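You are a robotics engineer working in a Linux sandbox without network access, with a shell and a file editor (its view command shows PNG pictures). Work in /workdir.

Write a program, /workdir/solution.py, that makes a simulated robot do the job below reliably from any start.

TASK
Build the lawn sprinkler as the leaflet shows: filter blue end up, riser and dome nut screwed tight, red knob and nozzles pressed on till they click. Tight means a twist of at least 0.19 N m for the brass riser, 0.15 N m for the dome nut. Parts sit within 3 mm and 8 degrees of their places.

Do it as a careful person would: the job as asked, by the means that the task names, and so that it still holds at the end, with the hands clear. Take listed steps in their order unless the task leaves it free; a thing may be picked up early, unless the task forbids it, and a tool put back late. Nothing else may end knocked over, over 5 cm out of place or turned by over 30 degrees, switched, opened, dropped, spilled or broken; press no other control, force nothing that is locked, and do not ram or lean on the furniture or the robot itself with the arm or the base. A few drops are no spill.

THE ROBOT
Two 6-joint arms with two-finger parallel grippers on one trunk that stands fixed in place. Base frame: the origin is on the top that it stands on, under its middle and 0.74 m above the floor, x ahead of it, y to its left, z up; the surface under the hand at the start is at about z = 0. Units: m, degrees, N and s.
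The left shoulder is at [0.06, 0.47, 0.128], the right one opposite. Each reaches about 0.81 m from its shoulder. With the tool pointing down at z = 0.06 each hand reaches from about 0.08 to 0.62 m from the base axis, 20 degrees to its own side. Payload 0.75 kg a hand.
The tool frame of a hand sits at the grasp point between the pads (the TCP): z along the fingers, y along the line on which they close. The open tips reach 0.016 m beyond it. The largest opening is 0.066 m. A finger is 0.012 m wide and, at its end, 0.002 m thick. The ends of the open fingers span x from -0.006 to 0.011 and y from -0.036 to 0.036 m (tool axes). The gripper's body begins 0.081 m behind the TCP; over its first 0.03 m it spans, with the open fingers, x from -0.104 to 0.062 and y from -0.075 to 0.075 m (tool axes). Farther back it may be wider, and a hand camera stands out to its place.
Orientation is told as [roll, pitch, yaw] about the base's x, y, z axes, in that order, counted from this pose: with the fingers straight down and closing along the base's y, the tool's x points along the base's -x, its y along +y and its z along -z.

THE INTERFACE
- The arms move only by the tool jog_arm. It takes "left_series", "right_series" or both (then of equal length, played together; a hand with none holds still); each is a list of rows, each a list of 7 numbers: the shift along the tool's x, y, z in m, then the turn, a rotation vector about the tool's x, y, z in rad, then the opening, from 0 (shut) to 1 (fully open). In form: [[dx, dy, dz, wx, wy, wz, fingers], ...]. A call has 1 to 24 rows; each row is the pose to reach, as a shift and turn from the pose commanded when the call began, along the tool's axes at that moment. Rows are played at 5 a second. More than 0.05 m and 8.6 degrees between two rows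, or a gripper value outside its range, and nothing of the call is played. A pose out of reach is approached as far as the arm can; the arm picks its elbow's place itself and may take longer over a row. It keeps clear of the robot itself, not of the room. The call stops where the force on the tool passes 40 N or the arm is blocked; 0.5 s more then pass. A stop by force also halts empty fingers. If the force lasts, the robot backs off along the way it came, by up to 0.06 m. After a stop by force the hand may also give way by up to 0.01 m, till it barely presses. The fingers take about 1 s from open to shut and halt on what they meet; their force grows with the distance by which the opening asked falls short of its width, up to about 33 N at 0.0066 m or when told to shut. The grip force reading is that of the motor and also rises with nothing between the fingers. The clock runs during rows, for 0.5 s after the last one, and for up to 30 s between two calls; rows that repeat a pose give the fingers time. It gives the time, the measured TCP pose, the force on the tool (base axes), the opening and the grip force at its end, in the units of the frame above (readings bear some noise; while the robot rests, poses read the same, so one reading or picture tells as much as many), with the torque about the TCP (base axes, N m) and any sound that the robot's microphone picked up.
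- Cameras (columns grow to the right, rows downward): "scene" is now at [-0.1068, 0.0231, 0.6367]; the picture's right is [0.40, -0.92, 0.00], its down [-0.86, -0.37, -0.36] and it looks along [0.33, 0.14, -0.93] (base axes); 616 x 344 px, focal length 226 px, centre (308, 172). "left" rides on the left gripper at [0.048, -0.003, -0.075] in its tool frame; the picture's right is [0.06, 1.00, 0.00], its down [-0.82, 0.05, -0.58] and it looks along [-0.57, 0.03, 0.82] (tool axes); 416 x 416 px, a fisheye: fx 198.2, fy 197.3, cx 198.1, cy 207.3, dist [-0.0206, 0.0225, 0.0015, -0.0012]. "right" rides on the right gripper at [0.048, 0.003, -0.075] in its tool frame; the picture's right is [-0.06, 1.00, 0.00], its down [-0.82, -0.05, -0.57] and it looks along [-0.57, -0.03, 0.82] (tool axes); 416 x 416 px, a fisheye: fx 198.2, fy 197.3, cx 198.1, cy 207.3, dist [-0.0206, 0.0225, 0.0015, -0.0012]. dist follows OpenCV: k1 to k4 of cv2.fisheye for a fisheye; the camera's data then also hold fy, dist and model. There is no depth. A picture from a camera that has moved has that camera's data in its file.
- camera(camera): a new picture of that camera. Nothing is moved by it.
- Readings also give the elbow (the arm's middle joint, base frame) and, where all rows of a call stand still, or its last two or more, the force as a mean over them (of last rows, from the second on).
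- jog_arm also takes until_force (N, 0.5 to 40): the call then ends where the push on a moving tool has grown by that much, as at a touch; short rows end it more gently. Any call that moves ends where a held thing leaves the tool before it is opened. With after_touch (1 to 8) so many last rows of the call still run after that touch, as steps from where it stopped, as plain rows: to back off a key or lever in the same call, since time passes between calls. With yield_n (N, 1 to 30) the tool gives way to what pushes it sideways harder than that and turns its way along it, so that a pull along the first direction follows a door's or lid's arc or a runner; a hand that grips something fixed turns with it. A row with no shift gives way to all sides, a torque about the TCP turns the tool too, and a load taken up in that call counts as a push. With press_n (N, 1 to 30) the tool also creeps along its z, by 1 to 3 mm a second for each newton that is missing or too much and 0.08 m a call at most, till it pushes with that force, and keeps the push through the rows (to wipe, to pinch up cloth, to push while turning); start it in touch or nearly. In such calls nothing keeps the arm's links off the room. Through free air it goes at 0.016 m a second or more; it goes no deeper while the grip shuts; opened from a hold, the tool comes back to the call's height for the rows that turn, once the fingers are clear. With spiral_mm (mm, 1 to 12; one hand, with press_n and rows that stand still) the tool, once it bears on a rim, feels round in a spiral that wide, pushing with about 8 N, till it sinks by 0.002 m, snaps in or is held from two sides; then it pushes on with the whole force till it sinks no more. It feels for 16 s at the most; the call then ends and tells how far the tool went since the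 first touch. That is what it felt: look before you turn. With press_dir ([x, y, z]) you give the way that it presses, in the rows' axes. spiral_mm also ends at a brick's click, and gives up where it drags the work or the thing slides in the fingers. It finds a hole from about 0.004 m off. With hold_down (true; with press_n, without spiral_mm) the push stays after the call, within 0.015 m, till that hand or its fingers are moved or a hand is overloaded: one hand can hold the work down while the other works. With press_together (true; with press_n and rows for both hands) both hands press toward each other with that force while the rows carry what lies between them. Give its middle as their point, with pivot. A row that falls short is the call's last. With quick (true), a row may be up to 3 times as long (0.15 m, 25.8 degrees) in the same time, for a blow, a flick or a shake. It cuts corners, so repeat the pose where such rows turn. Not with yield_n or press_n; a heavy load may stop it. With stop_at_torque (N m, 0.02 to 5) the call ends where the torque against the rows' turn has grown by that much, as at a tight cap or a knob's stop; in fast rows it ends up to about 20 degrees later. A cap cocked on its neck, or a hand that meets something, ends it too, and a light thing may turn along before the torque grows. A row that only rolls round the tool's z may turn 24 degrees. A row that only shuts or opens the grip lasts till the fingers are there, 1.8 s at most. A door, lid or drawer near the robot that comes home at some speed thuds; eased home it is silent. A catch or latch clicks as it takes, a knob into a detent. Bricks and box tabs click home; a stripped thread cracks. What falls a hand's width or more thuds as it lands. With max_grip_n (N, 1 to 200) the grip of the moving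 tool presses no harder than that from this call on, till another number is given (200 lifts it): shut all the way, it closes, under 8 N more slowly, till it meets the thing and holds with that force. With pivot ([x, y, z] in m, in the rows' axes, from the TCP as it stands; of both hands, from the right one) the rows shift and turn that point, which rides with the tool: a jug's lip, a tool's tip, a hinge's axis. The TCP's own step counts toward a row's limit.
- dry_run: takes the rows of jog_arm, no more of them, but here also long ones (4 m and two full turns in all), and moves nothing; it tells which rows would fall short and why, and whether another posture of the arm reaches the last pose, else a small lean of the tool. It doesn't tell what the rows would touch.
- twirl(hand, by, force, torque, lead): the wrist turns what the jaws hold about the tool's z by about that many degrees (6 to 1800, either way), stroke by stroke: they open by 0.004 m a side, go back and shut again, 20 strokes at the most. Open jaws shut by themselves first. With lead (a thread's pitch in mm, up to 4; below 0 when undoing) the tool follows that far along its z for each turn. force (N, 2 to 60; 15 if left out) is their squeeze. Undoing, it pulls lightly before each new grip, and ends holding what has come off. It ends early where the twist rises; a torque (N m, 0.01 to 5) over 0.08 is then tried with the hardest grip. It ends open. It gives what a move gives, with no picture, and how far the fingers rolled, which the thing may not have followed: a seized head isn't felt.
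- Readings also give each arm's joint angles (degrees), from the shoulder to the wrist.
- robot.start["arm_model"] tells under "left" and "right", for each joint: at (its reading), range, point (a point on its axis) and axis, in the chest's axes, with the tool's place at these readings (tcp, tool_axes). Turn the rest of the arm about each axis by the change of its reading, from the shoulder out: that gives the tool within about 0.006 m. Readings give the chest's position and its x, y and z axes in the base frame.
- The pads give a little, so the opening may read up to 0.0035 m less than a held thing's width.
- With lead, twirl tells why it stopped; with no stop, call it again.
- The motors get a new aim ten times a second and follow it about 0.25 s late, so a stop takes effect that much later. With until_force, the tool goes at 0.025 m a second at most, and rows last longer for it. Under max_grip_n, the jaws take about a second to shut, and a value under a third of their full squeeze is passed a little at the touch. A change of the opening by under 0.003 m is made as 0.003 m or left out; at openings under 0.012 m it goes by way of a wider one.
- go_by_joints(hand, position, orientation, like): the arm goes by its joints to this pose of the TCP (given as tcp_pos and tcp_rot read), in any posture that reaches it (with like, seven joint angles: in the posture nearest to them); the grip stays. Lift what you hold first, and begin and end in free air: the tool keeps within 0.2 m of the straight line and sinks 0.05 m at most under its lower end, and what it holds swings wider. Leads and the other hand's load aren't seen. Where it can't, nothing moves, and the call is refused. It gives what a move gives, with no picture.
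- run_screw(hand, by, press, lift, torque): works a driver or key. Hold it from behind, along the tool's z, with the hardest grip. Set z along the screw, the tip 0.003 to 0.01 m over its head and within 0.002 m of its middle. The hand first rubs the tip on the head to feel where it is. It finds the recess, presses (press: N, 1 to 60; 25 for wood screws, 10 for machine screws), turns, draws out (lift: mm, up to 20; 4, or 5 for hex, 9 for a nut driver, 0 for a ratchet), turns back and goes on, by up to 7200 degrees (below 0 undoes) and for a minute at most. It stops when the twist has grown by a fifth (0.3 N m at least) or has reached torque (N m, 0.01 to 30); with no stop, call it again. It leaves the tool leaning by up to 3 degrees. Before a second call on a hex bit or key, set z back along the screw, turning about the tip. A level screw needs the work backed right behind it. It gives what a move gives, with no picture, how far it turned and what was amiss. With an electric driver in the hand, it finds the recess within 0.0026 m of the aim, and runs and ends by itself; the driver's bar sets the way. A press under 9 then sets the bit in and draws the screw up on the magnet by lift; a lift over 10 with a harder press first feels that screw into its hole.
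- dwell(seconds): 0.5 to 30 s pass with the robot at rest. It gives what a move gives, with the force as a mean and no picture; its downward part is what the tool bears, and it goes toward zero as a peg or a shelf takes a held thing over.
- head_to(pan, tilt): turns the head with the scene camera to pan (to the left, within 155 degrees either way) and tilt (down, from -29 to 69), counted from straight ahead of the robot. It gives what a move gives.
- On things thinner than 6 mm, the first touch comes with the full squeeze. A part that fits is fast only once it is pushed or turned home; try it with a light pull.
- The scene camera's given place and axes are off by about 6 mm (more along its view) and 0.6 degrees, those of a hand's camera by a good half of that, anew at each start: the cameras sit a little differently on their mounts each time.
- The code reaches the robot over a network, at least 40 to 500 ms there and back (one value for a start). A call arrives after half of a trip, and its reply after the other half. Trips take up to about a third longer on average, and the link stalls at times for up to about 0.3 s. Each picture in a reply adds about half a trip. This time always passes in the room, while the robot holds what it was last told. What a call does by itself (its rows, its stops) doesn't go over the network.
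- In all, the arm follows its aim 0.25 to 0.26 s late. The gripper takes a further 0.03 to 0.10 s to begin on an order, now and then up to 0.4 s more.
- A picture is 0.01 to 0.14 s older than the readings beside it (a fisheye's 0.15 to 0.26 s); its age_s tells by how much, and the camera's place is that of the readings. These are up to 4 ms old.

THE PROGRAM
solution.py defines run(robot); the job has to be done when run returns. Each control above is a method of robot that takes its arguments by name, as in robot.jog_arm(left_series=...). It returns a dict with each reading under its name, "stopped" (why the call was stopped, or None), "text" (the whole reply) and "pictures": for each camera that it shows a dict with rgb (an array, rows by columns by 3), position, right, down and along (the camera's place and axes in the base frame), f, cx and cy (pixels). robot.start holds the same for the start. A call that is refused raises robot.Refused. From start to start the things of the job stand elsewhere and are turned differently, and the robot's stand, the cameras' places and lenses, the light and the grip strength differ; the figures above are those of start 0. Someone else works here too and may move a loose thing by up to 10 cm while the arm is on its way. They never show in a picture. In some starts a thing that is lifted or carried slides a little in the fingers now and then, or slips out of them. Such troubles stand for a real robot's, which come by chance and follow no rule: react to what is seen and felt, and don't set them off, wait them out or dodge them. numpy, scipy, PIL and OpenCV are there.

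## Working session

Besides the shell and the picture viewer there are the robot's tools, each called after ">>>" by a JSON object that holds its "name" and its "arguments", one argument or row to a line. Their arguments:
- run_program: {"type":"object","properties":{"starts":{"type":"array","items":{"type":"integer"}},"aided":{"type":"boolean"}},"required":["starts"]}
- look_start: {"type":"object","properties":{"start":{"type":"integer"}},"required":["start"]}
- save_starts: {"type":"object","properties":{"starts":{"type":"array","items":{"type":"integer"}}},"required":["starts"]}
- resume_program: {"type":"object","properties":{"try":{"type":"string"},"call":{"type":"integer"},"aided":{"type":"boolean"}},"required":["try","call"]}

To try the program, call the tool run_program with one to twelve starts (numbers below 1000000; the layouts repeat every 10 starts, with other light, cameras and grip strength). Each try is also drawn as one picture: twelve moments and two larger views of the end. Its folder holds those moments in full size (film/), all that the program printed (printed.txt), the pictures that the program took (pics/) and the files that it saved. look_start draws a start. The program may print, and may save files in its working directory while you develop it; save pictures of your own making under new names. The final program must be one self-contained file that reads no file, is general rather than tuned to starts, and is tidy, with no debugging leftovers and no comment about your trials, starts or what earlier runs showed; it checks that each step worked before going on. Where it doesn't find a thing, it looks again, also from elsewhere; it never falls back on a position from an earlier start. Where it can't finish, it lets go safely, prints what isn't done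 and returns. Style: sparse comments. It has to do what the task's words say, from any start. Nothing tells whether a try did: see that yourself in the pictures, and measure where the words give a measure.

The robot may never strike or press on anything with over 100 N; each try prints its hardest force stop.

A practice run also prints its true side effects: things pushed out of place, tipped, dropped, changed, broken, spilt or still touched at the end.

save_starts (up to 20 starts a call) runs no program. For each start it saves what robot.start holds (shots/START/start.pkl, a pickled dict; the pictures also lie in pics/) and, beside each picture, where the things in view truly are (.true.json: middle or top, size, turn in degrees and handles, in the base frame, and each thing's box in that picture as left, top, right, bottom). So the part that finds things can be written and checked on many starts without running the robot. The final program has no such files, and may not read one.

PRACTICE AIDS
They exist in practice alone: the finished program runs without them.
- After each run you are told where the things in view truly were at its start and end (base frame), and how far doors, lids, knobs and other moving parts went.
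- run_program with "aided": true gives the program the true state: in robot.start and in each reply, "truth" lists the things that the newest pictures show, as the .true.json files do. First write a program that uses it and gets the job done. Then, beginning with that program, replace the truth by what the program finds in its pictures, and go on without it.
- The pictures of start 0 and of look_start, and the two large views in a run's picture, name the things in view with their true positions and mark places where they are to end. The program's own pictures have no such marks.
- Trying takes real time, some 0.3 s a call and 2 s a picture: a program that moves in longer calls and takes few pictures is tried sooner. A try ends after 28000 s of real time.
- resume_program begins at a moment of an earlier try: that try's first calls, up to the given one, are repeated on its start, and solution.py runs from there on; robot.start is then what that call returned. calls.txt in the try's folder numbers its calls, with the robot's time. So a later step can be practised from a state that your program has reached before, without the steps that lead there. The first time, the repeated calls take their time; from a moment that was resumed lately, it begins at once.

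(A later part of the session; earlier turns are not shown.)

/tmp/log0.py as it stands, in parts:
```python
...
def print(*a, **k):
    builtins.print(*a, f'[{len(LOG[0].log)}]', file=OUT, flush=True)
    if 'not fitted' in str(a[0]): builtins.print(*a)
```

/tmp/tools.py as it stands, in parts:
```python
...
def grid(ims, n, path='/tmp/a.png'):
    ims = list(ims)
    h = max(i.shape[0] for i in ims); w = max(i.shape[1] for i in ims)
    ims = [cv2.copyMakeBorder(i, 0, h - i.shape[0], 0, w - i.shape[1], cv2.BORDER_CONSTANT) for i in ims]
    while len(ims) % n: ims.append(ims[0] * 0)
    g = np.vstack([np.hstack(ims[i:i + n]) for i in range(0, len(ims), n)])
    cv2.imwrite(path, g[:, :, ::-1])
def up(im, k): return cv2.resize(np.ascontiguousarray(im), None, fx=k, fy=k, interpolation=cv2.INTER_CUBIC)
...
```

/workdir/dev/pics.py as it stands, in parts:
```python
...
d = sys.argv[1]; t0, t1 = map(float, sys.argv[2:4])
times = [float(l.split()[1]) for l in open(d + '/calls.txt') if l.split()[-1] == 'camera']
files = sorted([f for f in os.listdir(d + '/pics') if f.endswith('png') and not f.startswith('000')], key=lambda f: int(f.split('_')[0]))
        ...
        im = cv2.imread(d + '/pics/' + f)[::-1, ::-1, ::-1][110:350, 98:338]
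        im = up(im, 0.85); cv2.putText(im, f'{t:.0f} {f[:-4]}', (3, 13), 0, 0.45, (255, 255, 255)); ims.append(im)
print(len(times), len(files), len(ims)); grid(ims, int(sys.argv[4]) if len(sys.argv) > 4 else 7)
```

View /tmp/b.png

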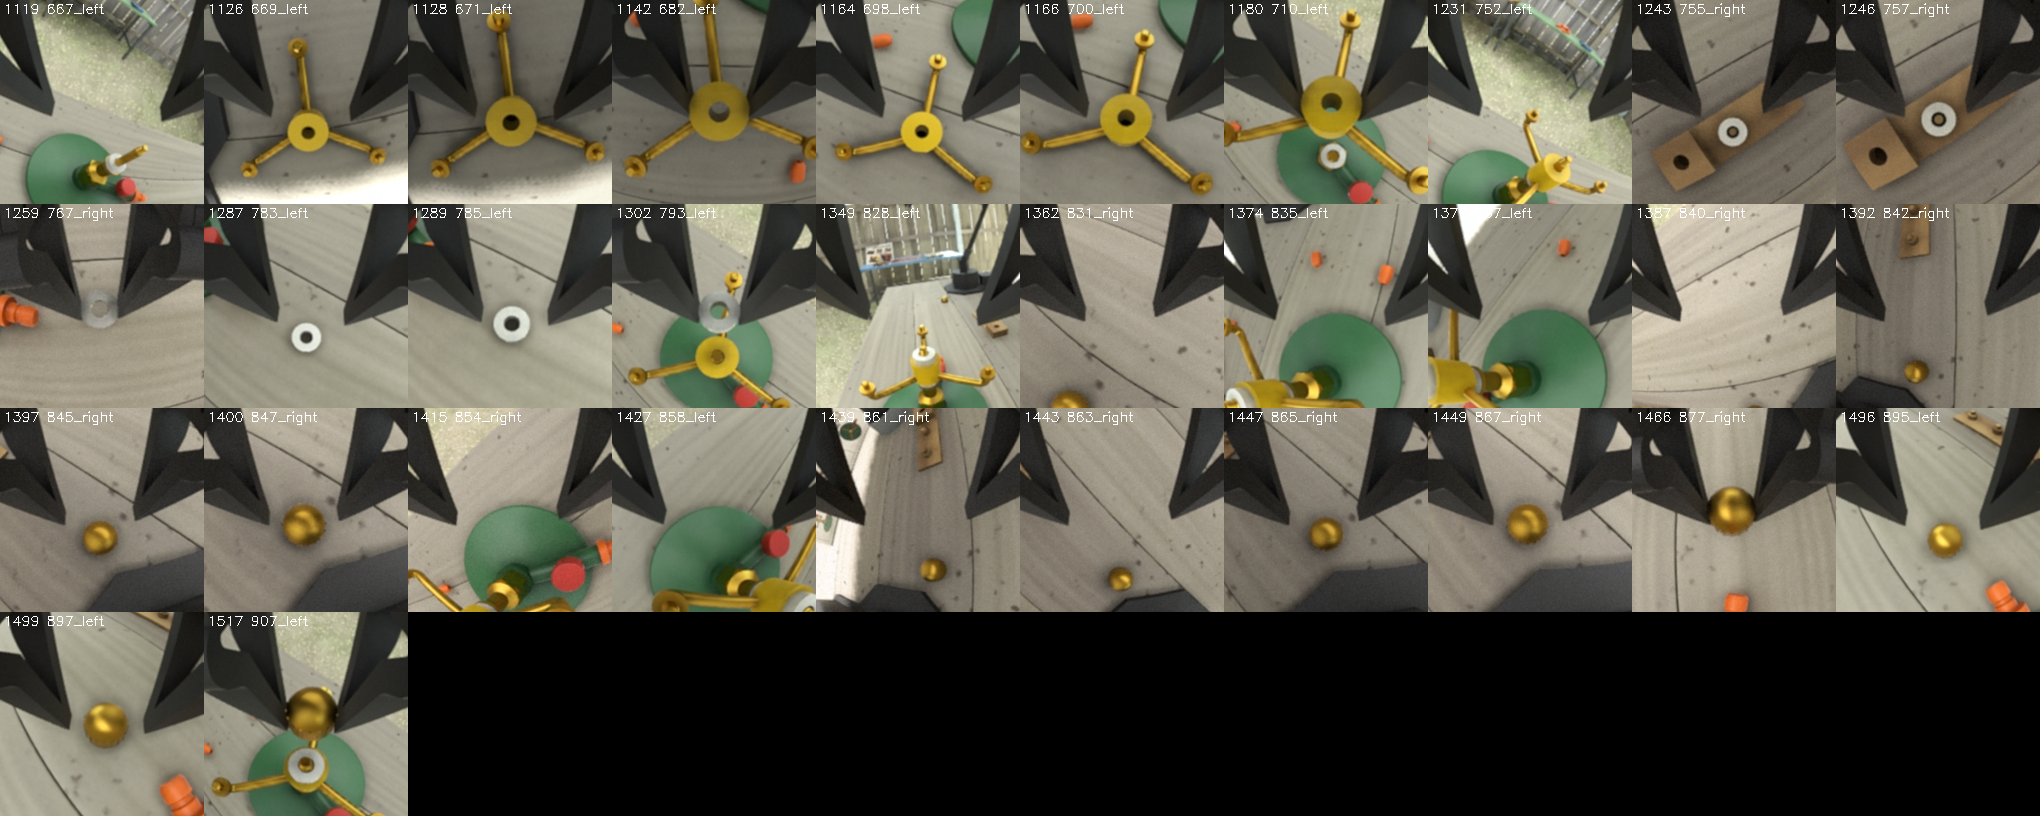

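View /tmp/a.png

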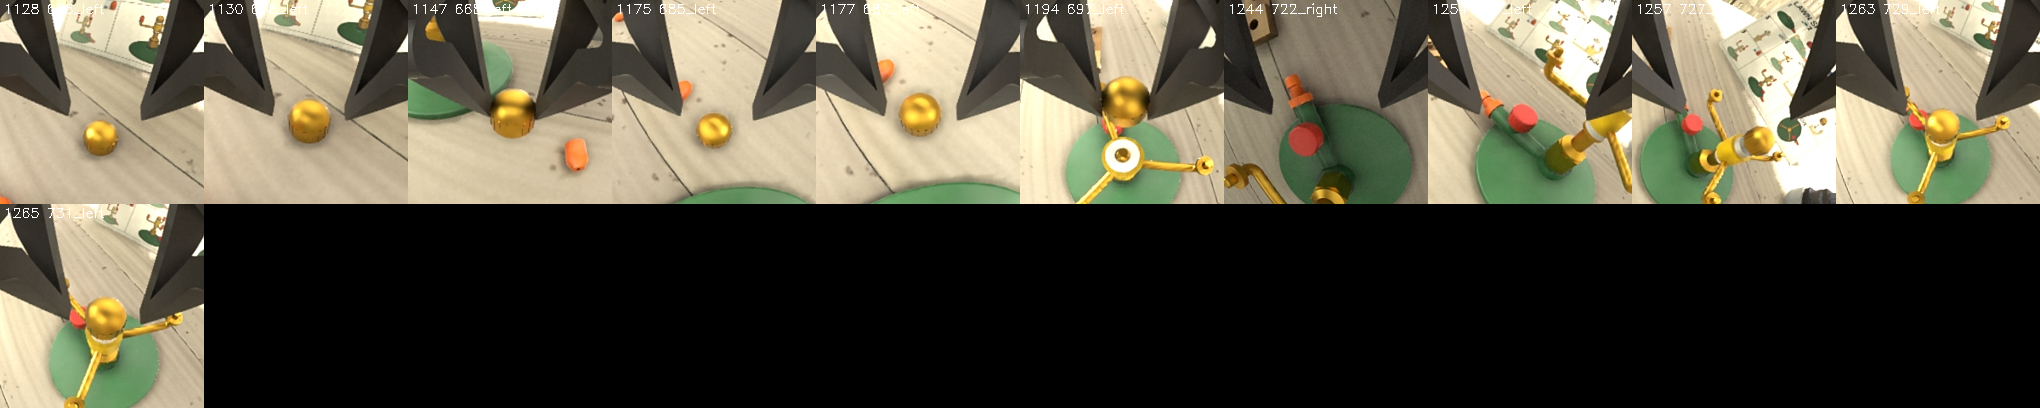

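>>> {"name": "run_program", "arguments": {
  "starts": [160,161,162,163,164,165,166,167,168,169,173,183]
}}

```text
start 160: the program ran to its end; ended at 2307 s after 1160 calls; force stops 0; side effects: none; picture: runs/059_start160/film.png
truly, at the start (base frame, m): sprinkler foot middle [0.157, 0.073, 0.023], turned -90.0 degrees; water filter middle [0.09, -0.241, 0.018], turned -89.0 degrees; nylon bush middle [0.354, -0.164, 0.018], turned 108.0 degrees; nylon bush middle [0.339, -0.117, 0.018], turned 108.0 degrees; sprinkler rotor middle [0.313, 0.336, 0.016], turned -76.0 degrees; brass riser middle [0.03, -0.11, 0.013], turned -17.0 degrees; spray nozzle middle [0.278, 0.195, 0.008], turned -6.0 degrees; spray nozzle middle [0.196, 0.524, 0.008], turned 153.0 degrees; spray nozzle middle [0.201, 0.211, 0.008], turned 16.0 degrees; dome nut middle [0.346, 0.085, 0.012], turned -105.0 degrees; flow knob middle [0.216, -0.259, 0.008], turned -132.0 degrees; parts board middle [0.338, -0.115, 0.01], turned 108.0 degrees
truly, at the end (base frame, m): sprinkler foot middle [0.201, 0.073, 0.023], turned -89.0 degrees; nylon bush middle [0.201, 0.094, 0.134], turned 86.0 degrees; sprinkler rotor middle [0.206, 0.111, 0.118], turned -17.0 degrees; brass riser middle [0.201, 0.094, 0.091], turned 123.0 degrees; spray nozzle middle [0.221, 0.159, 0.137], turned 6.0 degrees; spray nozzle middle [0.134, 0.08, 0.137], turned 73.0 degrees; spray nozzle middle [0.246, 0.044, 0.137], turned 33.0 degrees; dome nut middle [0.201, 0.094, 0.151], turned -21.0 degrees; flow knob middle [0.202, 0.032, 0.044], turned -175.0 degrees
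the right arm was held up: stopped in row 7 (right hand): the held thing left the tool; the commanded pose is now the measured one
the red knob is in place
the filter is in place
the right arm was held up: stopped in row 9 (right hand): the held thing left the tool; the commanded pose is now the measured one
the riser is in place
the bush is in place
the rotor is in place
the bush is in place
the dome nut is in place
the nozzle is in place
the nozzle is in place
the nozzle is in place
the sprinkler is built

start 161: the program ran to its end; ended at 1932 s after 1197 calls; force stops 0; side effects: none; picture: runs/059_start161/film.png
truly, at the start (base frame, m): sprinkler foot middle [0.347, 0.125, 0.023], turned 134.0 degrees; water filter middle [0.439, -0.097, 0.018], turned 47.0 degrees; nylon bush middle [0.17, -0.082, 0.018], turned 35.0 degrees; nylon bush middle [0.211, -0.054, 0.018], turned 35.0 degrees; sprinkler rotor middle [0.52, 0.339, 0.016], turned 32.0 degrees; brass riser middle [0.547, 0.035, 0.013], turned -88.0 degrees; spray nozzle middle [0.483, 0.183, 0.008], turned 161.0 degrees; spray nozzle middle [0.479, -0.01, 0.008], turned 53.0 degrees; spray nozzle middle [0.596, 0.22, 0.008], turned 158.0 degrees; dome nut middle [0.419, -0.041, 0.012], turned -31.0 degrees; flow knob middle [0.387, -0.13, 0.008], turned -137.0 degrees; leaflet middle [0.227, 0.3, 0.133], turned 58.0 degrees; parts board middle [0.213, -0.052, 0.01], turned 35.0 degrees
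truly, at the end (base frame, m): sprinkler foot middle [0.347, 0.125, 0.023], turned 133.0 degrees; nylon bush middle [0.361, 0.109, 0.134], turned 64.0 degrees; sprinkler rotor middle [0.373, 0.097, 0.118], turned -137.0 degrees; brass riser middle [0.361, 0.11, 0.091], turned 61.0 degrees; spray nozzle middle [0.295, 0.094, 0.137], turned -23.0 degrees; spray nozzle middle [0.382, 0.174, 0.137], turned 71.0 degrees; spray nozzle middle [0.407, 0.059, 0.137], turned -101.0 degrees; dome nut middle [0.361, 0.11, 0.151], turned 65.0 degrees; flow knob middle [0.319, 0.155, 0.044], turned -125.0 degrees
the red knob is in place
the filter is in place
the riser is in place
the bush is in place
the rotor is in place
the bush is in place
the dome nut is in place
the nozzle is in place
the nozzle is in place
the nozzle is in place
the sprinkler is built

start 162: the program ran to its end; ended at 2125 s after 1157 calls; force stops 0; side effects: none; picture: runs/059_start162/film.png
truly, at the start (base frame, m): sprinkler foot middle [0.296, 0.021, 0.023], turned 43.0 degrees; water filter middle [0.681, -0.211, 0.018], turned -162.0 degrees; nylon bush middle [0.628, -0.181, 0.018], turned 96.0 degrees; nylon bush middle [0.623, -0.132, 0.018], turned 96.0 degrees; sprinkler rotor middle [0.11, 0.235, 0.016], turned -124.0 degrees; brass riser middle [0.376, -0.125, 0.013], turned -168.0 degrees; spray nozzle middle [0.486, 0.055, 0.008], turned -156.0 degrees; spray nozzle middle [0.387, 0.159, 0.008], turned -126.0 degrees; spray nozzle middle [0.138, 0.115, 0.008], turned 35.0 degrees; dome nut middle [0.52, -0.396, 0.012], turned -43.0 degrees; flow knob middle [0.461, -0.276, 0.008], turned 24.0 degrees; leaflet middle [0.176, -0.263, 0.133], turned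 144.0 degrees; parts board middle [0.622, -0.13, 0.01], turned 96.0 degrees
truly, at the end (base frame, m): sprinkler foot middle [0.286, 0.021, 0.023], turned 49.0 degrees; sprinkler rotor middle [0.289, 0.004, 0.118], turned -93.0 degrees; brass riser middle [0.273, 0.005, 0.091], turned 67.0 degrees; spray nozzle middle [0.235, -0.052, 0.137], turned 168.0 degrees; spray nozzle middle [0.241, 0.065, 0.137], turned 28.0 degrees; spray nozzle middle [0.339, 0.002, 0.137], turned -11.0 degrees; dome nut middle [0.273, 0.005, 0.151], turned -64.0 degrees; flow knob middle [0.313, 0.052, 0.044], turned 29.0 degrees
the red knob is in place
the filter is in place
the riser is in place
the bush is in place
the left arm was held up: stopped in row 6 (left hand): the held thing left the tool; the commanded pose is now the measured one
the rotor is not where it was
the left arm was held up: stopped in row 6 (left hand): the held thing left the tool; the commanded pose is now the measured one
the rotor is in place
the bush is in place
the dome nut is in place
the nozzle is in place
the nozzle is in place
the nozzle is in place
the sprinkler is built

start 163: the simulator could not run this start; take another

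start 164: the program ran to its end; ended at 1826 s after 1137 calls; force stops 0; side effects: none; picture: runs/059_start164/film.png
truly, at the start (base frame, m): sprinkler foot middle [0.418, 0.098, 0.023], turned 34.0 degrees; water filter middle [0.279, 0.137, 0.007], turned -26.0 degrees; nylon bush middle [0.22, -0.199, 0.018], turned 35.0 degrees; nylon bush middle [0.261, -0.17, 0.018], turned 35.0 degrees; sprinkler rotor middle [0.501, 0.338, 0.016], turned 36.0 degrees; brass riser middle [0.278, -0.008, 0.013], turned -57.0 degrees; spray nozzle middle [0.43, -0.111, 0.008], turned 7.0 degrees; spray nozzle middle [0.658, 0.294, 0.008], turned -145.0 degrees; spray nozzle middle [0.663, 0.211, 0.008], turned 27.0 degrees; dome nut middle [0.176, -0.021, 0.012], turned 37.0 degrees; flow knob middle [0.191, 0.107, 0.008], turned -102.0 degrees; parts board middle [0.263, -0.169, 0.01], turned 35.0 degrees
truly, at the end (base frame, m): sprinkler foot middle [0.418, 0.098, 0.023], turned 34.0 degrees; nylon bush middle [0.402, 0.086, 0.134], turned 64.0 degrees; sprinkler rotor middle [0.419, 0.087, 0.118], turned -86.0 degrees; brass riser middle [0.401, 0.086, 0.091], turned -121.0 degrees; spray nozzle middle [0.372, 0.025, 0.137], turned -7.0 degrees; spray nozzle middle [0.469, 0.091, 0.137], turned 37.0 degrees; spray nozzle middle [0.364, 0.142, 0.137], turned 120.0 degrees; dome nut middle [0.401, 0.086, 0.151], turned -78.0 degrees; flow knob middle [0.452, 0.121, 0.044], turned -42.0 degrees
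the red knob is in place
the filter is in place
the riser is in place
the bush is in place
the rotor is in place
the bush is in place
the dome nut is in place
the nozzle is in place
the nozzle is in place
the nozzle is in place
the sprinkler is built

start 165: the program ran to its end; ended at 2539 s after 1324 calls; force stops 0; side effects: none; picture: runs/059_start165/film.png
truly, at the start (base frame, m): sprinkler foot middle [0.318, 0.022, 0.023], turned -44.0 degrees; water filter middle [0.299, -0.126, 0.018], turned -99.0 degrees; nylon bush middle [0.531, -0.18, 0.018], turned 127.0 degrees; nylon bush middle [0.501, -0.139, 0.018], turned 127.0 degrees; sprinkler rotor middle [0.133, 0.171, 0.016], turned -128.0 degrees; brass riser middle [0.518, -0.263, 0.013], turned -54.0 degrees; spray nozzle middle [0.16, 0.34, 0.008], turned 23.0 degrees; spray nozzle middle [0.075, 0.01, 0.008], turned -69.0 degrees; spray nozzle middle [0.099, 0.345, 0.008], turned 23.0 degrees; dome nut middle [0.598, -0.139, 0.012], turned 161.0 degrees; flow knob middle [0.397, -0.219, 0.008], turned -31.0 degrees; parts board middle [0.5, -0.138, 0.01], turned 127.0 degrees; leaflet middle [0.183, -0.297, 0.133], turned 150.0 degrees
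truly, at the end (base frame, m): sprinkler foot middle [0.317, 0.023, 0.023], turned -44.0 degrees; nylon bush middle [0.301, 0.037, 0.134], turned 167.0 degrees; sprinkler rotor middle [0.317, 0.031, 0.118], turned -113.0 degrees; brass riser middle [0.302, 0.037, 0.091], turned -179.0 degrees; spray nozzle middle [0.247, -0.003, 0.137], turned 41.0 degrees; spray nozzle middle [0.293, 0.105, 0.137], turned -31.0 degrees; spray nozzle middle [0.364, 0.011, 0.137], turned 77.0 degrees; dome nut middle [0.302, 0.037, 0.151], turned 77.0 degrees; flow knob middle [0.346, -0.006, 0.044], turned -71.0 degrees
the red knob is in place
the filter is in place
the riser is in place
the bush is in place
the rotor is in place
the bush is in place
the left arm was held up: stopped in row 4 (left hand): the held thing left the tool; the commanded pose is now the measured one
the dome nut has moved
the dome nut has moved
the dome nut has moved
the dome nut has moved
the dome nut is in place
the nozzle is in place
the nozzle is in place
the left arm was held up: stopped in row 6 (left hand): the held thing left the tool; the commanded pose is now the measured one
the nozzle is in place
the sprinkler is built

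start 166: the program ran to its end; ended at 3084 s after 2170 calls; force stops 0; side effects: none; picture: runs/059_start166/film.png
truly, at the start (base frame, m): sprinkler foot middle [0.191, 0.141, 0.023], turned -138.0 degrees; water filter middle [0.287, 0.236, 0.018], turned 124.0 degrees; nylon bush middle [0.398, 0.469, 0.018], turned -112.0 degrees; nylon bush middle [0.38, 0.423, 0.018], turned -112.0 degrees; sprinkler rotor middle [0.028, -0.174, 0.016], turned 146.0 degrees; brass riser middle [0.141, 0.334, 0.013], turned -4.0 degrees; spray nozzle middle [0.037, 0.165, 0.008], turned -126.0 degrees; spray nozzle middle [-0.019, 0.211, 0.008], turned 99.0 degrees; spray nozzle middle [0.093, -0.022, 0.008], turned -139.0 degrees; dome nut middle [0.191, 0.42, 0.012], turned -55.0 degrees; flow knob middle [0.442, 0.353, 0.008], turned 166.0 degrees; parts board middle [0.379, 0.421, 0.01], turned -112.0 degrees; leaflet middle [0.525, 0.07, 0.133], turned -151.0 degrees
truly, at the end (base frame, m): sprinkler foot middle [0.151, 0.212, 0.023], turned -143.0 degrees; sprinkler rotor middle [0.151, 0.226, 0.118], turned 87.0 degrees; brass riser middle [0.168, 0.225, 0.091], turned -119.0 degrees; spray nozzle middle [0.205, 0.282, 0.138], turned -1.0 degrees; spray nozzle middle [0.2, 0.165, 0.137], turned 128.0 degrees; spray nozzle middle [0.1, 0.228, 0.137], turned 79.0 degrees; dome nut middle [0.168, 0.225, 0.151], turned -135.0 degrees; flow knob middle [0.118, 0.188, 0.044], turned 167.0 degrees
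the red knob is in place
the filter is in place
the riser is in place
the bush is not seen in the fingers
the bush is not where it was
the bush is not where it was
the bush is in place
the rotor is in place
the bush is in place
the dome nut is in place
the nozzle sits askew in the fingers
the nozzle does not go on
the nozzle is not where it was
the nozzle sits askew in the fingers
the nozzle is not where it was
the nozzle is in place
the nozzle is not where it was
the nozzle is in place
the nozzle does not go on
the nozzle is in place
the sprinkler is built

start 167: the program ran to its end; ended at 1708 s after 1060 calls; force stops 0; side effects: none; picture: runs/059_start167/film.png
truly, at the start (base frame, m): sprinkler foot middle [0.302, -0.095, 0.023], turned 24.0 degrees; water filter middle [0.163, -0.352, 0.018], turned 169.0 degrees; nylon bush middle [0.219, -0.385, 0.018], turned 84.0 degrees; nylon bush middle [0.225, -0.335, 0.018], turned 84.0 degrees; sprinkler rotor middle [0.068, 0.188, 0.016], turned 74.0 degrees; brass riser middle [0.076, -0.098, 0.013], turned 77.0 degrees; spray nozzle middle [0.219, 0.138, 0.008], turned -140.0 degrees; spray nozzle middle [0.127, 0.073, 0.008], turned 66.0 degrees; spray nozzle middle [0.203, 0.298, 0.008], turned 24.0 degrees; dome nut middle [0.252, -0.472, 0.012], turned 35.0 degrees; flow knob middle [0.299, -0.384, 0.008], turned 164.0 degrees; parts board middle [0.225, -0.333, 0.01], turned 84.0 degrees
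truly, at the end (base frame, m): sprinkler foot middle [0.301, -0.097, 0.023], turned 24.0 degrees; sprinkler rotor middle [0.271, -0.119, 0.118], turned 143.0 degrees; brass riser middle [0.282, -0.106, 0.091], turned 122.0 degrees; spray nozzle middle [0.24, -0.16, 0.137], turned -66.0 degrees; spray nozzle middle [0.348, -0.113, 0.137], turned -10.0 degrees; spray nozzle middle [0.254, -0.043, 0.137], turned -13.0 degrees; dome nut middle [0.282, -0.106, 0.151], turned 134.0 degrees; flow knob middle [0.338, -0.08, 0.044], turned 164.0 degrees
the red knob is in place
the filter is in place
the riser is in place
the bush is in place
the rotor is in place
the bush is in place
the dome nut is in place
the nozzle is in place
the nozzle is not where it was
the nozzle is in place
the nozzle is in place
the sprinkler is built

start 168: the program ran to its end; ended at 723 s after 273 calls; force stops 0; side effects: none; picture: runs/059_start168/film.png
truly, at the start (base frame, m): sprinkler foot middle [0.291, 0.113, 0.023], turned -103.0 degrees; water filter middle [0.038, -0.141, 0.018], turned -26.0 degrees; nylon bush middle [0.108, -0.168, 0.018], turned 92.0 degrees; nylon bush middle [0.107, -0.118, 0.018], turned 92.0 degrees; sprinkler rotor middle [0.009, 0.271, 0.016], turned 147.0 degrees; brass riser middle [0.287, -0.371, 0.013], turned -149.0 degrees; spray nozzle middle [0.215, 0.282, 0.008], turned 121.0 degrees; spray nozzle middle [0.06, 0.124, 0.008], turned -175.0 degrees; spray nozzle middle [0.321, 0.274, 0.008], turned 87.0 degrees; dome nut middle [0.193, -0.333, 0.012], turned 75.0 degrees; flow knob middle [-0.008, -0.297, 0.008], turned 178.0 degrees
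truly, at the end (base frame, m): sprinkler foot middle [0.291, 0.113, 0.023], turned -103.0 degrees; water filter middle [0.038, -0.141, 0.018], turned -26.0 degrees; nylon bush middle [0.108, -0.168, 0.018], turned 92.0 degrees; nylon bush middle [0.107, -0.118, 0.018], turned 92.0 degrees; sprinkler rotor middle [0.275, -0.13, 0.016], turned -142.0 degrees; brass riser middle [0.287, -0.371, 0.013], turned -149.0 degrees; spray nozzle middle [0.215, 0.282, 0.008], turned 121.0 degrees; spray nozzle middle [0.06, 0.124, 0.008], turned -175.0 degrees; spray nozzle middle [0.321, 0.274, 0.008], turned 87.0 degrees; dome nut middle [0.193, -0.333, 0.012], turned 75.0 degrees; flow knob middle [-0.074, -0.31, 0.008], turned -177.0 degrees
the red knob is not where it was
no grip on the red knob was found
no grip on the red knob was found
no grip on the red knob was found
no grip on the red knob was found
no grip on the red knob was found
no grip on the red knob was found
no grip on the red knob was found
the red knob could not be fitted
not fitted: red knob, filter, riser, bush, rotor, bush, dome nut, nozzle, nozzle, nozzle

start 169: the program ran to its end; ended at 2239 s after 1340 calls; force stops 0; side effects: none; picture: runs/059_start169/film.png
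truly, at the start (base frame, m): sprinkler foot middle [0.392, 0.111, 0.023], turned 42.0 degrees; water filter middle [0.517, -0.015, 0.018], turned -118.0 degrees; nylon bush middle [0.146, -0.129, 0.018], turned 73.0 degrees; nylon bush middle [0.161, -0.081, 0.018], turned 73.0 degrees; sprinkler rotor middle [0.479, 0.415, 0.016], turned -113.0 degrees; brass riser middle [0.149, -0.26, 0.013], turned 157.0 degrees; spray nozzle middle [0.609, 0.204, 0.008], turned 141.0 degrees; spray nozzle middle [0.315, 0.211, 0.008], turned 143.0 degrees; spray nozzle middle [0.663, 0.076, 0.008], turned 43.0 degrees; dome nut middle [0.47, 0.007, 0.012], turned -120.0 degrees; flow knob middle [0.203, 0.071, 0.008], turned 150.0 degrees; leaflet middle [0.142, 0.254, 0.133], turned 38.0 degrees; parts board middle [0.161, -0.079, 0.01], turned 73.0 degrees
truly, at the end (base frame, m): sprinkler foot middle [0.389, 0.116, 0.023], turned 44.0 degrees; nylon bush middle [0.374, 0.102, 0.134], turned 14.0 degrees; sprinkler rotor middle [0.364, 0.089, 0.118], turned 140.0 degrees; brass riser middle [0.374, 0.101, 0.091], turned 122.0 degrees; spray nozzle middle [0.351, 0.165, 0.137], turned 125.0 degrees; spray nozzle middle [0.442, 0.09, 0.137], turned -148.0 degrees; spray nozzle middle [0.331, 0.05, 0.137], turned -95.0 degrees; dome nut middle [0.374, 0.101, 0.151], turned 137.0 degrees; flow knob middle [0.419, 0.145, 0.044], turned -177.0 degrees
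the left arm was held up: stopped in row 5 (left hand): the held thing left the tool; the commanded pose is now the measured one
the red knob is in place
the filter is in place
the riser is in place
the bush is in place
the rotor is in place
the bush is in place
the dome nut is in place
the nozzle is in place
the nozzle is in place
the nozzle is in place
the sprinkler is built

start 173: the simulator could not run this start; take another

start 183: the simulator could not run this start; take another
```

```bash
cd /workdir/dev; cat kin.py; sed -n 1,202p room.py
```

```text
# ---------------------------------------------------------------- the arm's kinematics

LIMITS = np.array([[-62, 74], [-98, 66], [24, 168], [-124, 124], [16, 119], [-166, 166]], float)
LINKS = np.array([[0, 0, 0], [0, 0, 0], [0.05955, 0, 0.3], [0, 0, 0.2], [0, 0, 0.1], [0, 0, 0.105]])
TOOL = 0.0948


def about(axis, degrees):
    a = np.radians(degrees)
    i, j, k = {'x': (1, 2, 0), 'y': (2, 0, 1), 'z': (0, 1, 2)}[axis]
    R = np.zeros(np.shape(a) + (3, 3))
    R[..., i, i] = R[..., j, j] = np.cos(a)
    R[..., j, i], R[..., i, j], R[..., k, k] = np.sin(a), -np.sin(a), 1
    return R


class Chain:
    def __init__(self, shoulder, sense):
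        self.shoulder, self.sense = np.array(shoulder, float), sense

    def links(self, q):
        """Origins and axes of the six links, for one posture or for many."""
        q = np.asarray(q, float)
        p, R, points, axes = self.shoulder + np.zeros(q.shape[:-1] + (3,)), np.eye(3), [], []
        for j, kind in enumerate('zyyzyz'):
            p = p + R @ LINKS[j]
            R = R @ about(kind, q[..., j] * (1 if kind == 'y' else self.sense))
            points.append(p)
            axes.append(R)
        return points, axes

    def joints(self, q):
        """Points and axes of the six joints, and the tool's pose."""
        points, R = self.links(q)
        axes = [r[:, 1] if kind == 'y' else r[:, 2] * self.sense for r, kind in zip(R, 'zyyzyz')]
        return np.array(points), np.array(axes), frame(points[5] + R[5][:, 2] * TOOL, R[5])

    def fk(self, q):
        points, R = self.links(q)
        return frame(points[5] + R[5][..., 2] * TOOL, R[5])

    def jacobian(self, q, point=None):
        points, axes, T = self.joints(q)
        return np.vstack([np.cross(axes, (T[:3, 3] if point is None else point) - points).T, axes.T])

    def ik(self, T):
        """Joint angles for one pose or for many; not a number where it is out of reach."""
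        w = T[..., :3, 3] - T[..., :3, 2] * (TOOL + LINKS[5, 2]) - self.shoulder
        upper, fore = np.linalg.norm(LINKS[2]), LINKS[3, 2] + LINKS[4, 2]
        kink = np.arctan2(LINKS[2, 0], LINKS[2, 2])
        c = ((w * w).sum(-1) - upper ** 2 - fore ** 2) / (2 * upper * fore)
        bend, swing = np.arccos(np.clip(c, -1, 1)), np.arctan2(w[..., 1], w[..., 0])
        lift = (np.arctan2(np.hypot(w[..., 0], w[..., 1]), w[..., 2])
                - np.arctan2(fore * np.sin(bend), upper + fore * c) - kink)
        forearm = about('z', np.degrees(swing)) @ about('y', np.degrees(lift + bend + kink))
        W = np.swapaxes(forearm, -1, -2) @ T[..., :3, :3]
        q = np.stack([swing * self.sense, lift, bend + kink, np.arctan2(W[..., 1, 2], W[..., 0, 2]) * self.sense,
                      np.arccos(np.clip(W[..., 2, 2], -1, 1)),
                      np.arctan2(W[..., 2, 1], -W[..., 2, 0]) * self.sense], -1)
        return np.where(np.abs(c)[..., None] < 1, np.degrees(q), np.nan)

    def steer(self, q, point):
        """The posture with the wrist angles of `q` that brings the tool nearest to a point."""
        for _ in range(6):
            step = np.linalg.lstsq(self.jacobian(q)[:3, :3], point - self.fk(q)[:3, 3], rcond=0.05)[0]
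            q = np.clip(q + np.r_[np.clip(np.degrees(step), -15, 15), 0, 0, 0], *(LIMITS + [3, -3]).T)
        return q


def leeway(q):
    """Degrees left to the nearest joint limit."""
    return np.nan_to_num(np.minimum(q - LIMITS[:, 0], LIMITS[:, 1] - q).min(-1), nan=-99)


def read_pose(reading, hand):
    return frame(reading[hand + '_tcp_pos'],
                 Rot.from_euler('xyz', reading[hand + '_tcp_rot'], degrees=True).as_matrix() @ DOWN)


def read_joints(reading, hand):
    return np.delete(np.array(reading[hand + '_joint angles'], float), 2)


def grip_axes(azimuth, pitch=0.0):
    """Tool axes: the camera looks toward `azimuth`, and `pitch` swings the fingers that way."""
    return about('z', azimuth) @ about('y', -pitch) @ DOWN


# ---------------------------------------------------------------- keeping clear

# Balls (x, y, z, radius) that fill a finger, the hand, the upper arm and the forearm.
FINGER = np.array([(-0.5, 1.5, 12.5, 3), (5.5, 1.5, 12.5, 3), (-2.5, 4, 4, 4), (7, 4, 4, 4), (-6, 8, -8, 6),
                   (8, 8, -8, 6), (-10, 13, -25, 11), (11, 13, -25, 11), (-15, 17, -48, 17), (15, 17, -48, 17),
                   (-12, 14, -70, 16), (12, 14, -70, 16)]) * MM
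HAND = np.array([(x, y, -95, 20) for x in (-14, 14) for y in (-58, -29, 0, 29, 58)]
                + [(48, 0, -81, 18), (-50, 0, -112, 25), (-82, 0, -108, 30), (0, 0, -128, 39), (0, 0, -165, 36),
                   (0, 0, -200, 39)]) * MM
UPPER = np.array([(0, 0, 80, 30), (0, 0, 130, 24), (0, 0, 170, 24), (0, 0, 210, 24), (5, 0, 250, 28),
                  (20, 0, 295, 38), (60, 0, 300, 38)]) * MM
FORE = np.array([(0, 0, z, r + 3) for z, r in ((45, 32), (90, 22), (130, 22), (170, 26), (210, 30), (255, 32))]) * MM
# Upright cylinders (x, y, radius, top): the mast's foot and the arms' bases.
BASES = np.array([(0, 0, 0.055, 0.05)] + [(x, y, r, top) for y in (-0.47, 0.47) for x, r, top in (
    (0.06, 0.113, 0.085), (0.06, 0.06, 0.17), (-0.06, 0.09, 0.055))])


class Thing:
    def __init__(self, kind, pose, base=None):
        self.kind, self.pose, self.base = kind, pose, base
        self.handled = self.fitted = False

    @property
    def middle(self):
        return apply(self.pose, self.kind.middle)

    @property
    def upright(self):
        return bool(self.pose[2, 2] > 0.9)

    def part_of(self, other):
        return self is other or (self.base is not None and self.base.part_of(other))

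    def posts(self):
        """Upright cylinders that cover it."""
        bulk, c = self.kind.bulk, abs(self.pose[2, 2])
        p, s = apply(self.pose, bulk[:, :3]), np.sqrt(max(0.0, 1 - c * c))
        radius, half = bulk[:, 3], bulk[:, 4]
        return np.column_stack([p[:, :2], np.hypot(radius, half * s), p[:, 2] + half * c + radius * s])


def body(arm, Q, gap, loaded=True):
    """Centres of the arm's balls for each posture, and their radii; the upper arm's come last."""
    jaw = FINGER + [0, gap / 2, 0, 0]
    hand = [jaw, jaw * [1, -1, 1, 1], HAND]
    if loaded and arm.load:
        bulk = arm.load.kind.bulk
        hand.append(np.column_stack([apply(arm.grasp, bulk[:, :3]), np.hypot(bulk[:, 3], bulk[:, 4])]))
    points, R = arm.chain.links(np.atleast_2d(Q))
    groups = [(np.vstack(hand) + [0, 0, TOOL, 0], 5), (FORE, 2), (UPPER, 1)]
    return (np.concatenate([points[j][:, None] + b[:, :3] @ np.swapaxes(R[j], 1, 2) for b, j in groups], 1),
            np.concatenate([b[:, 3] for b, _ in groups]))


def corner(a, b):
    return np.hypot(np.maximum(a, 0), np.maximum(b, 0)) + np.minimum(np.maximum(a, b), 0)


def from_posts(P, posts):
    across = np.hypot(P[..., :1] - posts[:, 0], P[..., 1:2] - posts[:, 1]) - posts[:, 2]
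    return corner(across, P[..., 2:] - posts[:, 3]).min(-1)


def from_balls(P, centres, radii):
    return (np.linalg.norm(P[..., None, :] - centres, axis=-1) - radii).min(-1)


class Room:
    def __init__(self, arms):
        self.arms, self.things, self.leaflet, self.posts = arms, [], None, BASES
        self.random = np.random.default_rng(0)

    def move(self, thing, pose):
        """Notes a new pose of a thing and of all that it carries."""
        for other in self.things:
            if other.base is thing:
                self.move(other, pose @ inv(thing.pose) @ other.pose)
        thing.pose = pose

    @contextmanager
    def as_if_built(self):
        """Counts the space that the finished sprinkler will fill as taken."""
        x, y = self.things[0].pose[:2, 3]
        self.posts = np.vstack([BASES, (x, y, 0.076, 0.155), (x, y, 0.016, 0.165)])
        try:
            yield
        finally:
            self.posts = BASES

    def ground(self, P):
        """Height of the table, or of the foot's cone, under points."""
        r = np.linalg.norm(P[..., :2] - self.things[0].pose[:2, 3], axis=-1)
        return np.interp(r, [0.021, 0.085, 0.0851], [0.024, 0.0062, 0])

    def slope(self, thing, pose):
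        """The turn of the ground under a loose thing."""
        out = (apply(pose, thing.kind.middle) - self.things[0].pose[:3, 3]) * [1, 1, 0]
        on_cone = thing.handled and not thing.base and np.linalg.norm(out) < 0.085
        return turn(np.cross(Z, out), 15.5 * on_cone)

    def distance(self, P, without=()):
        """From points to the nearest thing on the table, the leaflet or the robot's stand."""
        d = np.minimum.reduce([from_posts(P, self.posts), np.hypot(P[..., 0] + 0.28 * P[..., 2], P[..., 1]) - 0.03,
                               self.from_leaflet(P), np.maximum(0.76 - np.abs(P[..., 1]), P[..., 2] - 0.25)])
        for thing in self.things:
            if thing not in without and all(thing is not arm.load for arm in self.arms):
                posts = thing.posts()
                low, high = (posts[:, :2] - posts[:, 2:3]).min(0), (posts[:, :2] + posts[:, 2:3]).max(0)
                near = np.all((P > np.r_[low - 0.09, -1]) & (P < np.r_[high, posts[:, 3].max()] + 0.09), -1)
                d[near] = np.minimum(d[near], from_posts(P[near], posts))
        return d

    def from_leaflet(self, P):
        if self.leaflet is None:
            return np.ones(P.shape[:-1])
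        p = apply(inv(self.leaflet), P)
        faces = [(p[..., ::2] - a) @ unit([b[1] - a[1], a[0] - b[0]]) for a, b in zip(EASEL, EASEL[1:])]
        return corner(np.maximum.reduce(faces + [p[..., 2] - EASEL[1, 1]]), np.abs(p[..., 1]) - EASEL_HALF) - 0.0025

    def clearance(self, arm, Q, gap=None, handling=None):
        """The least room that is left around the arm in each posture.

        With `handling`, that thing is no obstacle, nor is the other arm, which will make way."""
        P, r = body(arm, Q, max(arm.opening * JAW, arm.gap) if gap is None else gap, not handling)
        n = len(UPPER)
        above = P[..., 2] - self.ground(P)
        d = np.minimum(self.distance(P, [handling]), above + 0.003 + 5 * np.minimum(above - r, 0))
        d[:, -n:] = self.from_leaflet(P[:, -n:])
        if not handling:
            other = self.arms[arm is self.arms[0]]
            centres, radii = body(other, other.q, JAW)
            d = np.minimum(d, from_balls(P, centres[0], radii + 0.02))
        hand = slice(0, -n - len(FORE))
        d[:, hand] = np.minimum(d[:, hand], from_balls(P[:, hand], P[:, None, -n:], r[-n:] + 0.005))
        return (d - r).min(1)

    def route(self, arm, goal, margin=0.025):
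        """A clear path to a posture, as low and as short as may be."""
        if leeway(goal) < -2.5:
            raise Trouble(f'the {arm.hand} arm cannot reach')
        start = arm.q
        ends = self.clearance(arm, [start, goal])

        def raised(q, t):
            return q + t * np.r_[0, min(q[1], -15) - q[1], 65 - q[2], 0, 0, 0]

        def straight(rise):
            """Keeps a load near the line from start to goal, whatever the wrist has to do."""
            tips = np.linspace(*arm.chain.fk([start, goal])[:, :3, 3], 12) + rise * Z
            return [start, *map(arm.chain.steer, np.linspace(start, goal, 12), tips), goal]

        def tried(corners, margin):
            path = np.vstack([np.linspace(a, b, int(np.abs(b - a).max() / 2.5) + 2)
                              for a, b in zip(corners, corners[1:])])
            poses, needed = arm.chain.fk(path), margin
            for room, end in zip(ends, poses[[0, -1]]):
                away = np.linalg.norm(difference(poses, end) * np.repeat([1, 0.05], 3), axis=1)
                needed = np.minimum(needed, room - 0.003 + 0.15 * away)
            for part in (slice(2, None, 5), slice(None)):
                if len(path[part]) and (self.clearance(arm, path[part]) < needed[part]).any():
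                    return None
            return path

        plans = [straight(rise) for rise in (0, 0.02, 0.04, 0.07, 0.1, 0.14, 0.2) if arm.load] + [[start, goal]]
        plans += [[start, raised(start, t), raised(goal, t), goal] for t in (0.08, 0.16, 0.3, 0.5, 0.75, 1)]
        for k in range(400):
            noise = self.random.normal(size=(2, 6)) * [1, 1, 1, 2, 2, 3] * (2 + k / 15)
            plans.append([start] + [np.clip(raised(q, self.random.uniform()) + e, *LIMITS.T)
                                    for q, e in zip((start, goal), noise)] + [goal])
        for corners in plans:
            path = tried(corners, margin)
            if path is not None:
                return path
        raise Trouble(f'no clear way for the {arm.hand} arm')

    def go(self, arm, goal, margin=0.025):
        arm.follow(self.route(arm, goal, margin))

    def viewpoints(self, arm, point, span, lean, floor, offset=-0.15):
        """Clear postures in which the hand's camera sees a point, with the hand at least `floor` up."""
        n, rng = 3000, self.random
        R = (Rot.from_rotvec(heading(rng.uniform(0, 360, n)).T * rng.uniform(0, lean, (n, 1))).as_matrix()
             @ about('z', rng.uniform(0, 360, n)) @ DOWN)
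        ahead = unit(rng.normal([offset, 0, 1], [0.06, 0.08, 0], (n, 3))) * rng.uniform(*span, (n, 1))
        Q = arm.chain.ik(frame(point - (R @ (arm.mount[:3, 3] + ahead)[..., None])[..., 0], R))
        Q = Q[(leeway(Q) > 4) & (np.abs(Q[:, 3]) < 80)][:250]
        if not len(Q):
            return Q
        return Q[(self.clearance(arm, Q, JAW) > 0.4 * floor) & (body(arm, Q, JAW)[0][..., 2].min(1) > floor)]

    def hand_over(self, arm):
        """Gets the other arm out of this one's way."""
        self.park(self.arms[arm is self.arms[0]])

    def park(self, arm):
        """Lifts an arm out of the other's way and out of the scene camera's view."""
        postures = np.array([[waist, -25, 75, 0, 100, 0] for waist in (-25, -45, 0)], float)
        goal = postures[np.argmax(np.minimum(self.clearance(arm, postures), 0.05))]
        if np.abs(arm.q - goal).max() > 8:
            self.go(arm, goal)
```

View /workdir/runs/059_start168/film/11_723s.png

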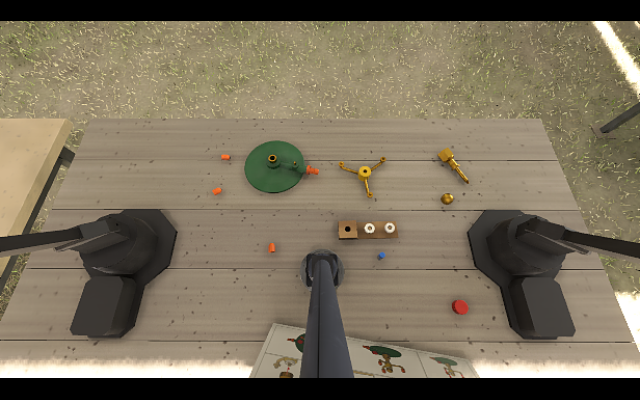

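```bash
cd /workdir/dev; export PYTHONPATH=$PYTHONPATH:.; cat > pics2.py <<'E'
"""usage: pics2.py folder t0 t1 [cols] -> /tmp/a.png, small crops of the hand pictures in that time"""
from tools import *
import sys, os
d = sys.argv[1]; t0, t1 = map(float, sys.argv[2:4])
times = [float(l.split()[1]) for l in open(d + '/calls.txt') if l.split()[-1] == 'camera']
files = sorted([f for f in os.listdir(d + '/pics') if f.endswith('png') and not f.startswith('000')], key=lambda f: int(f.split('_')[0]))
ims = []
for t, f in zip(times, files):
    if t0 <= t <= t1 and 'scene' not in f:
        im = cv2.imread(d + '/pics/' + f)[::-1, ::-1, ::-1][185:335, 143:293]
        im = up(im, 0.85); cv2.putText(im, f'{t:.0f} {f[:-4]}'[:-3], (3, 11), 0, 0.4, (255, 255, 255)); ims.append(im)
print(len(ims)); grid(ims, int(sys.argv[4]) if len(sys.argv) > 4 else 10)
E
python3 pics2.py ../runs/059_start165 1230 1800 11
```

```text
35
```

View /tmp/a.png

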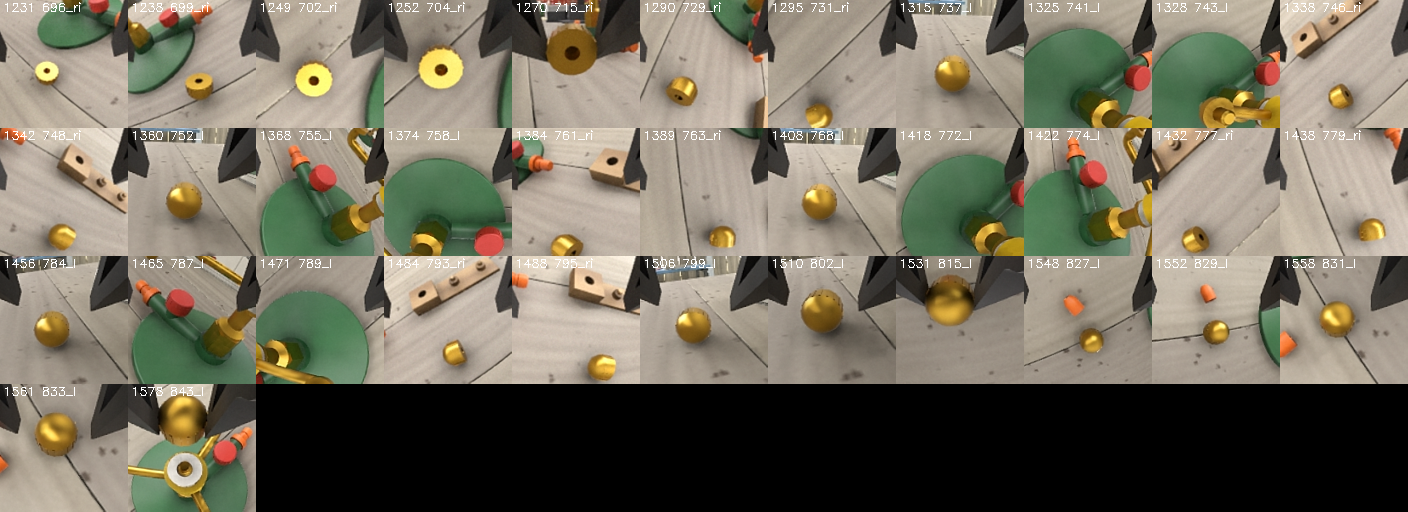

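```bash
cd /workdir/dev; export PYTHONPATH=$PYTHONPATH:.; python3 pics2.py ../runs/059_start166 760 1080 12; cp /tmp/a.png /tmp/b.png;  python3 pics2.py ../runs/059_start166 1560 3084 13
```

```text
26
94
```

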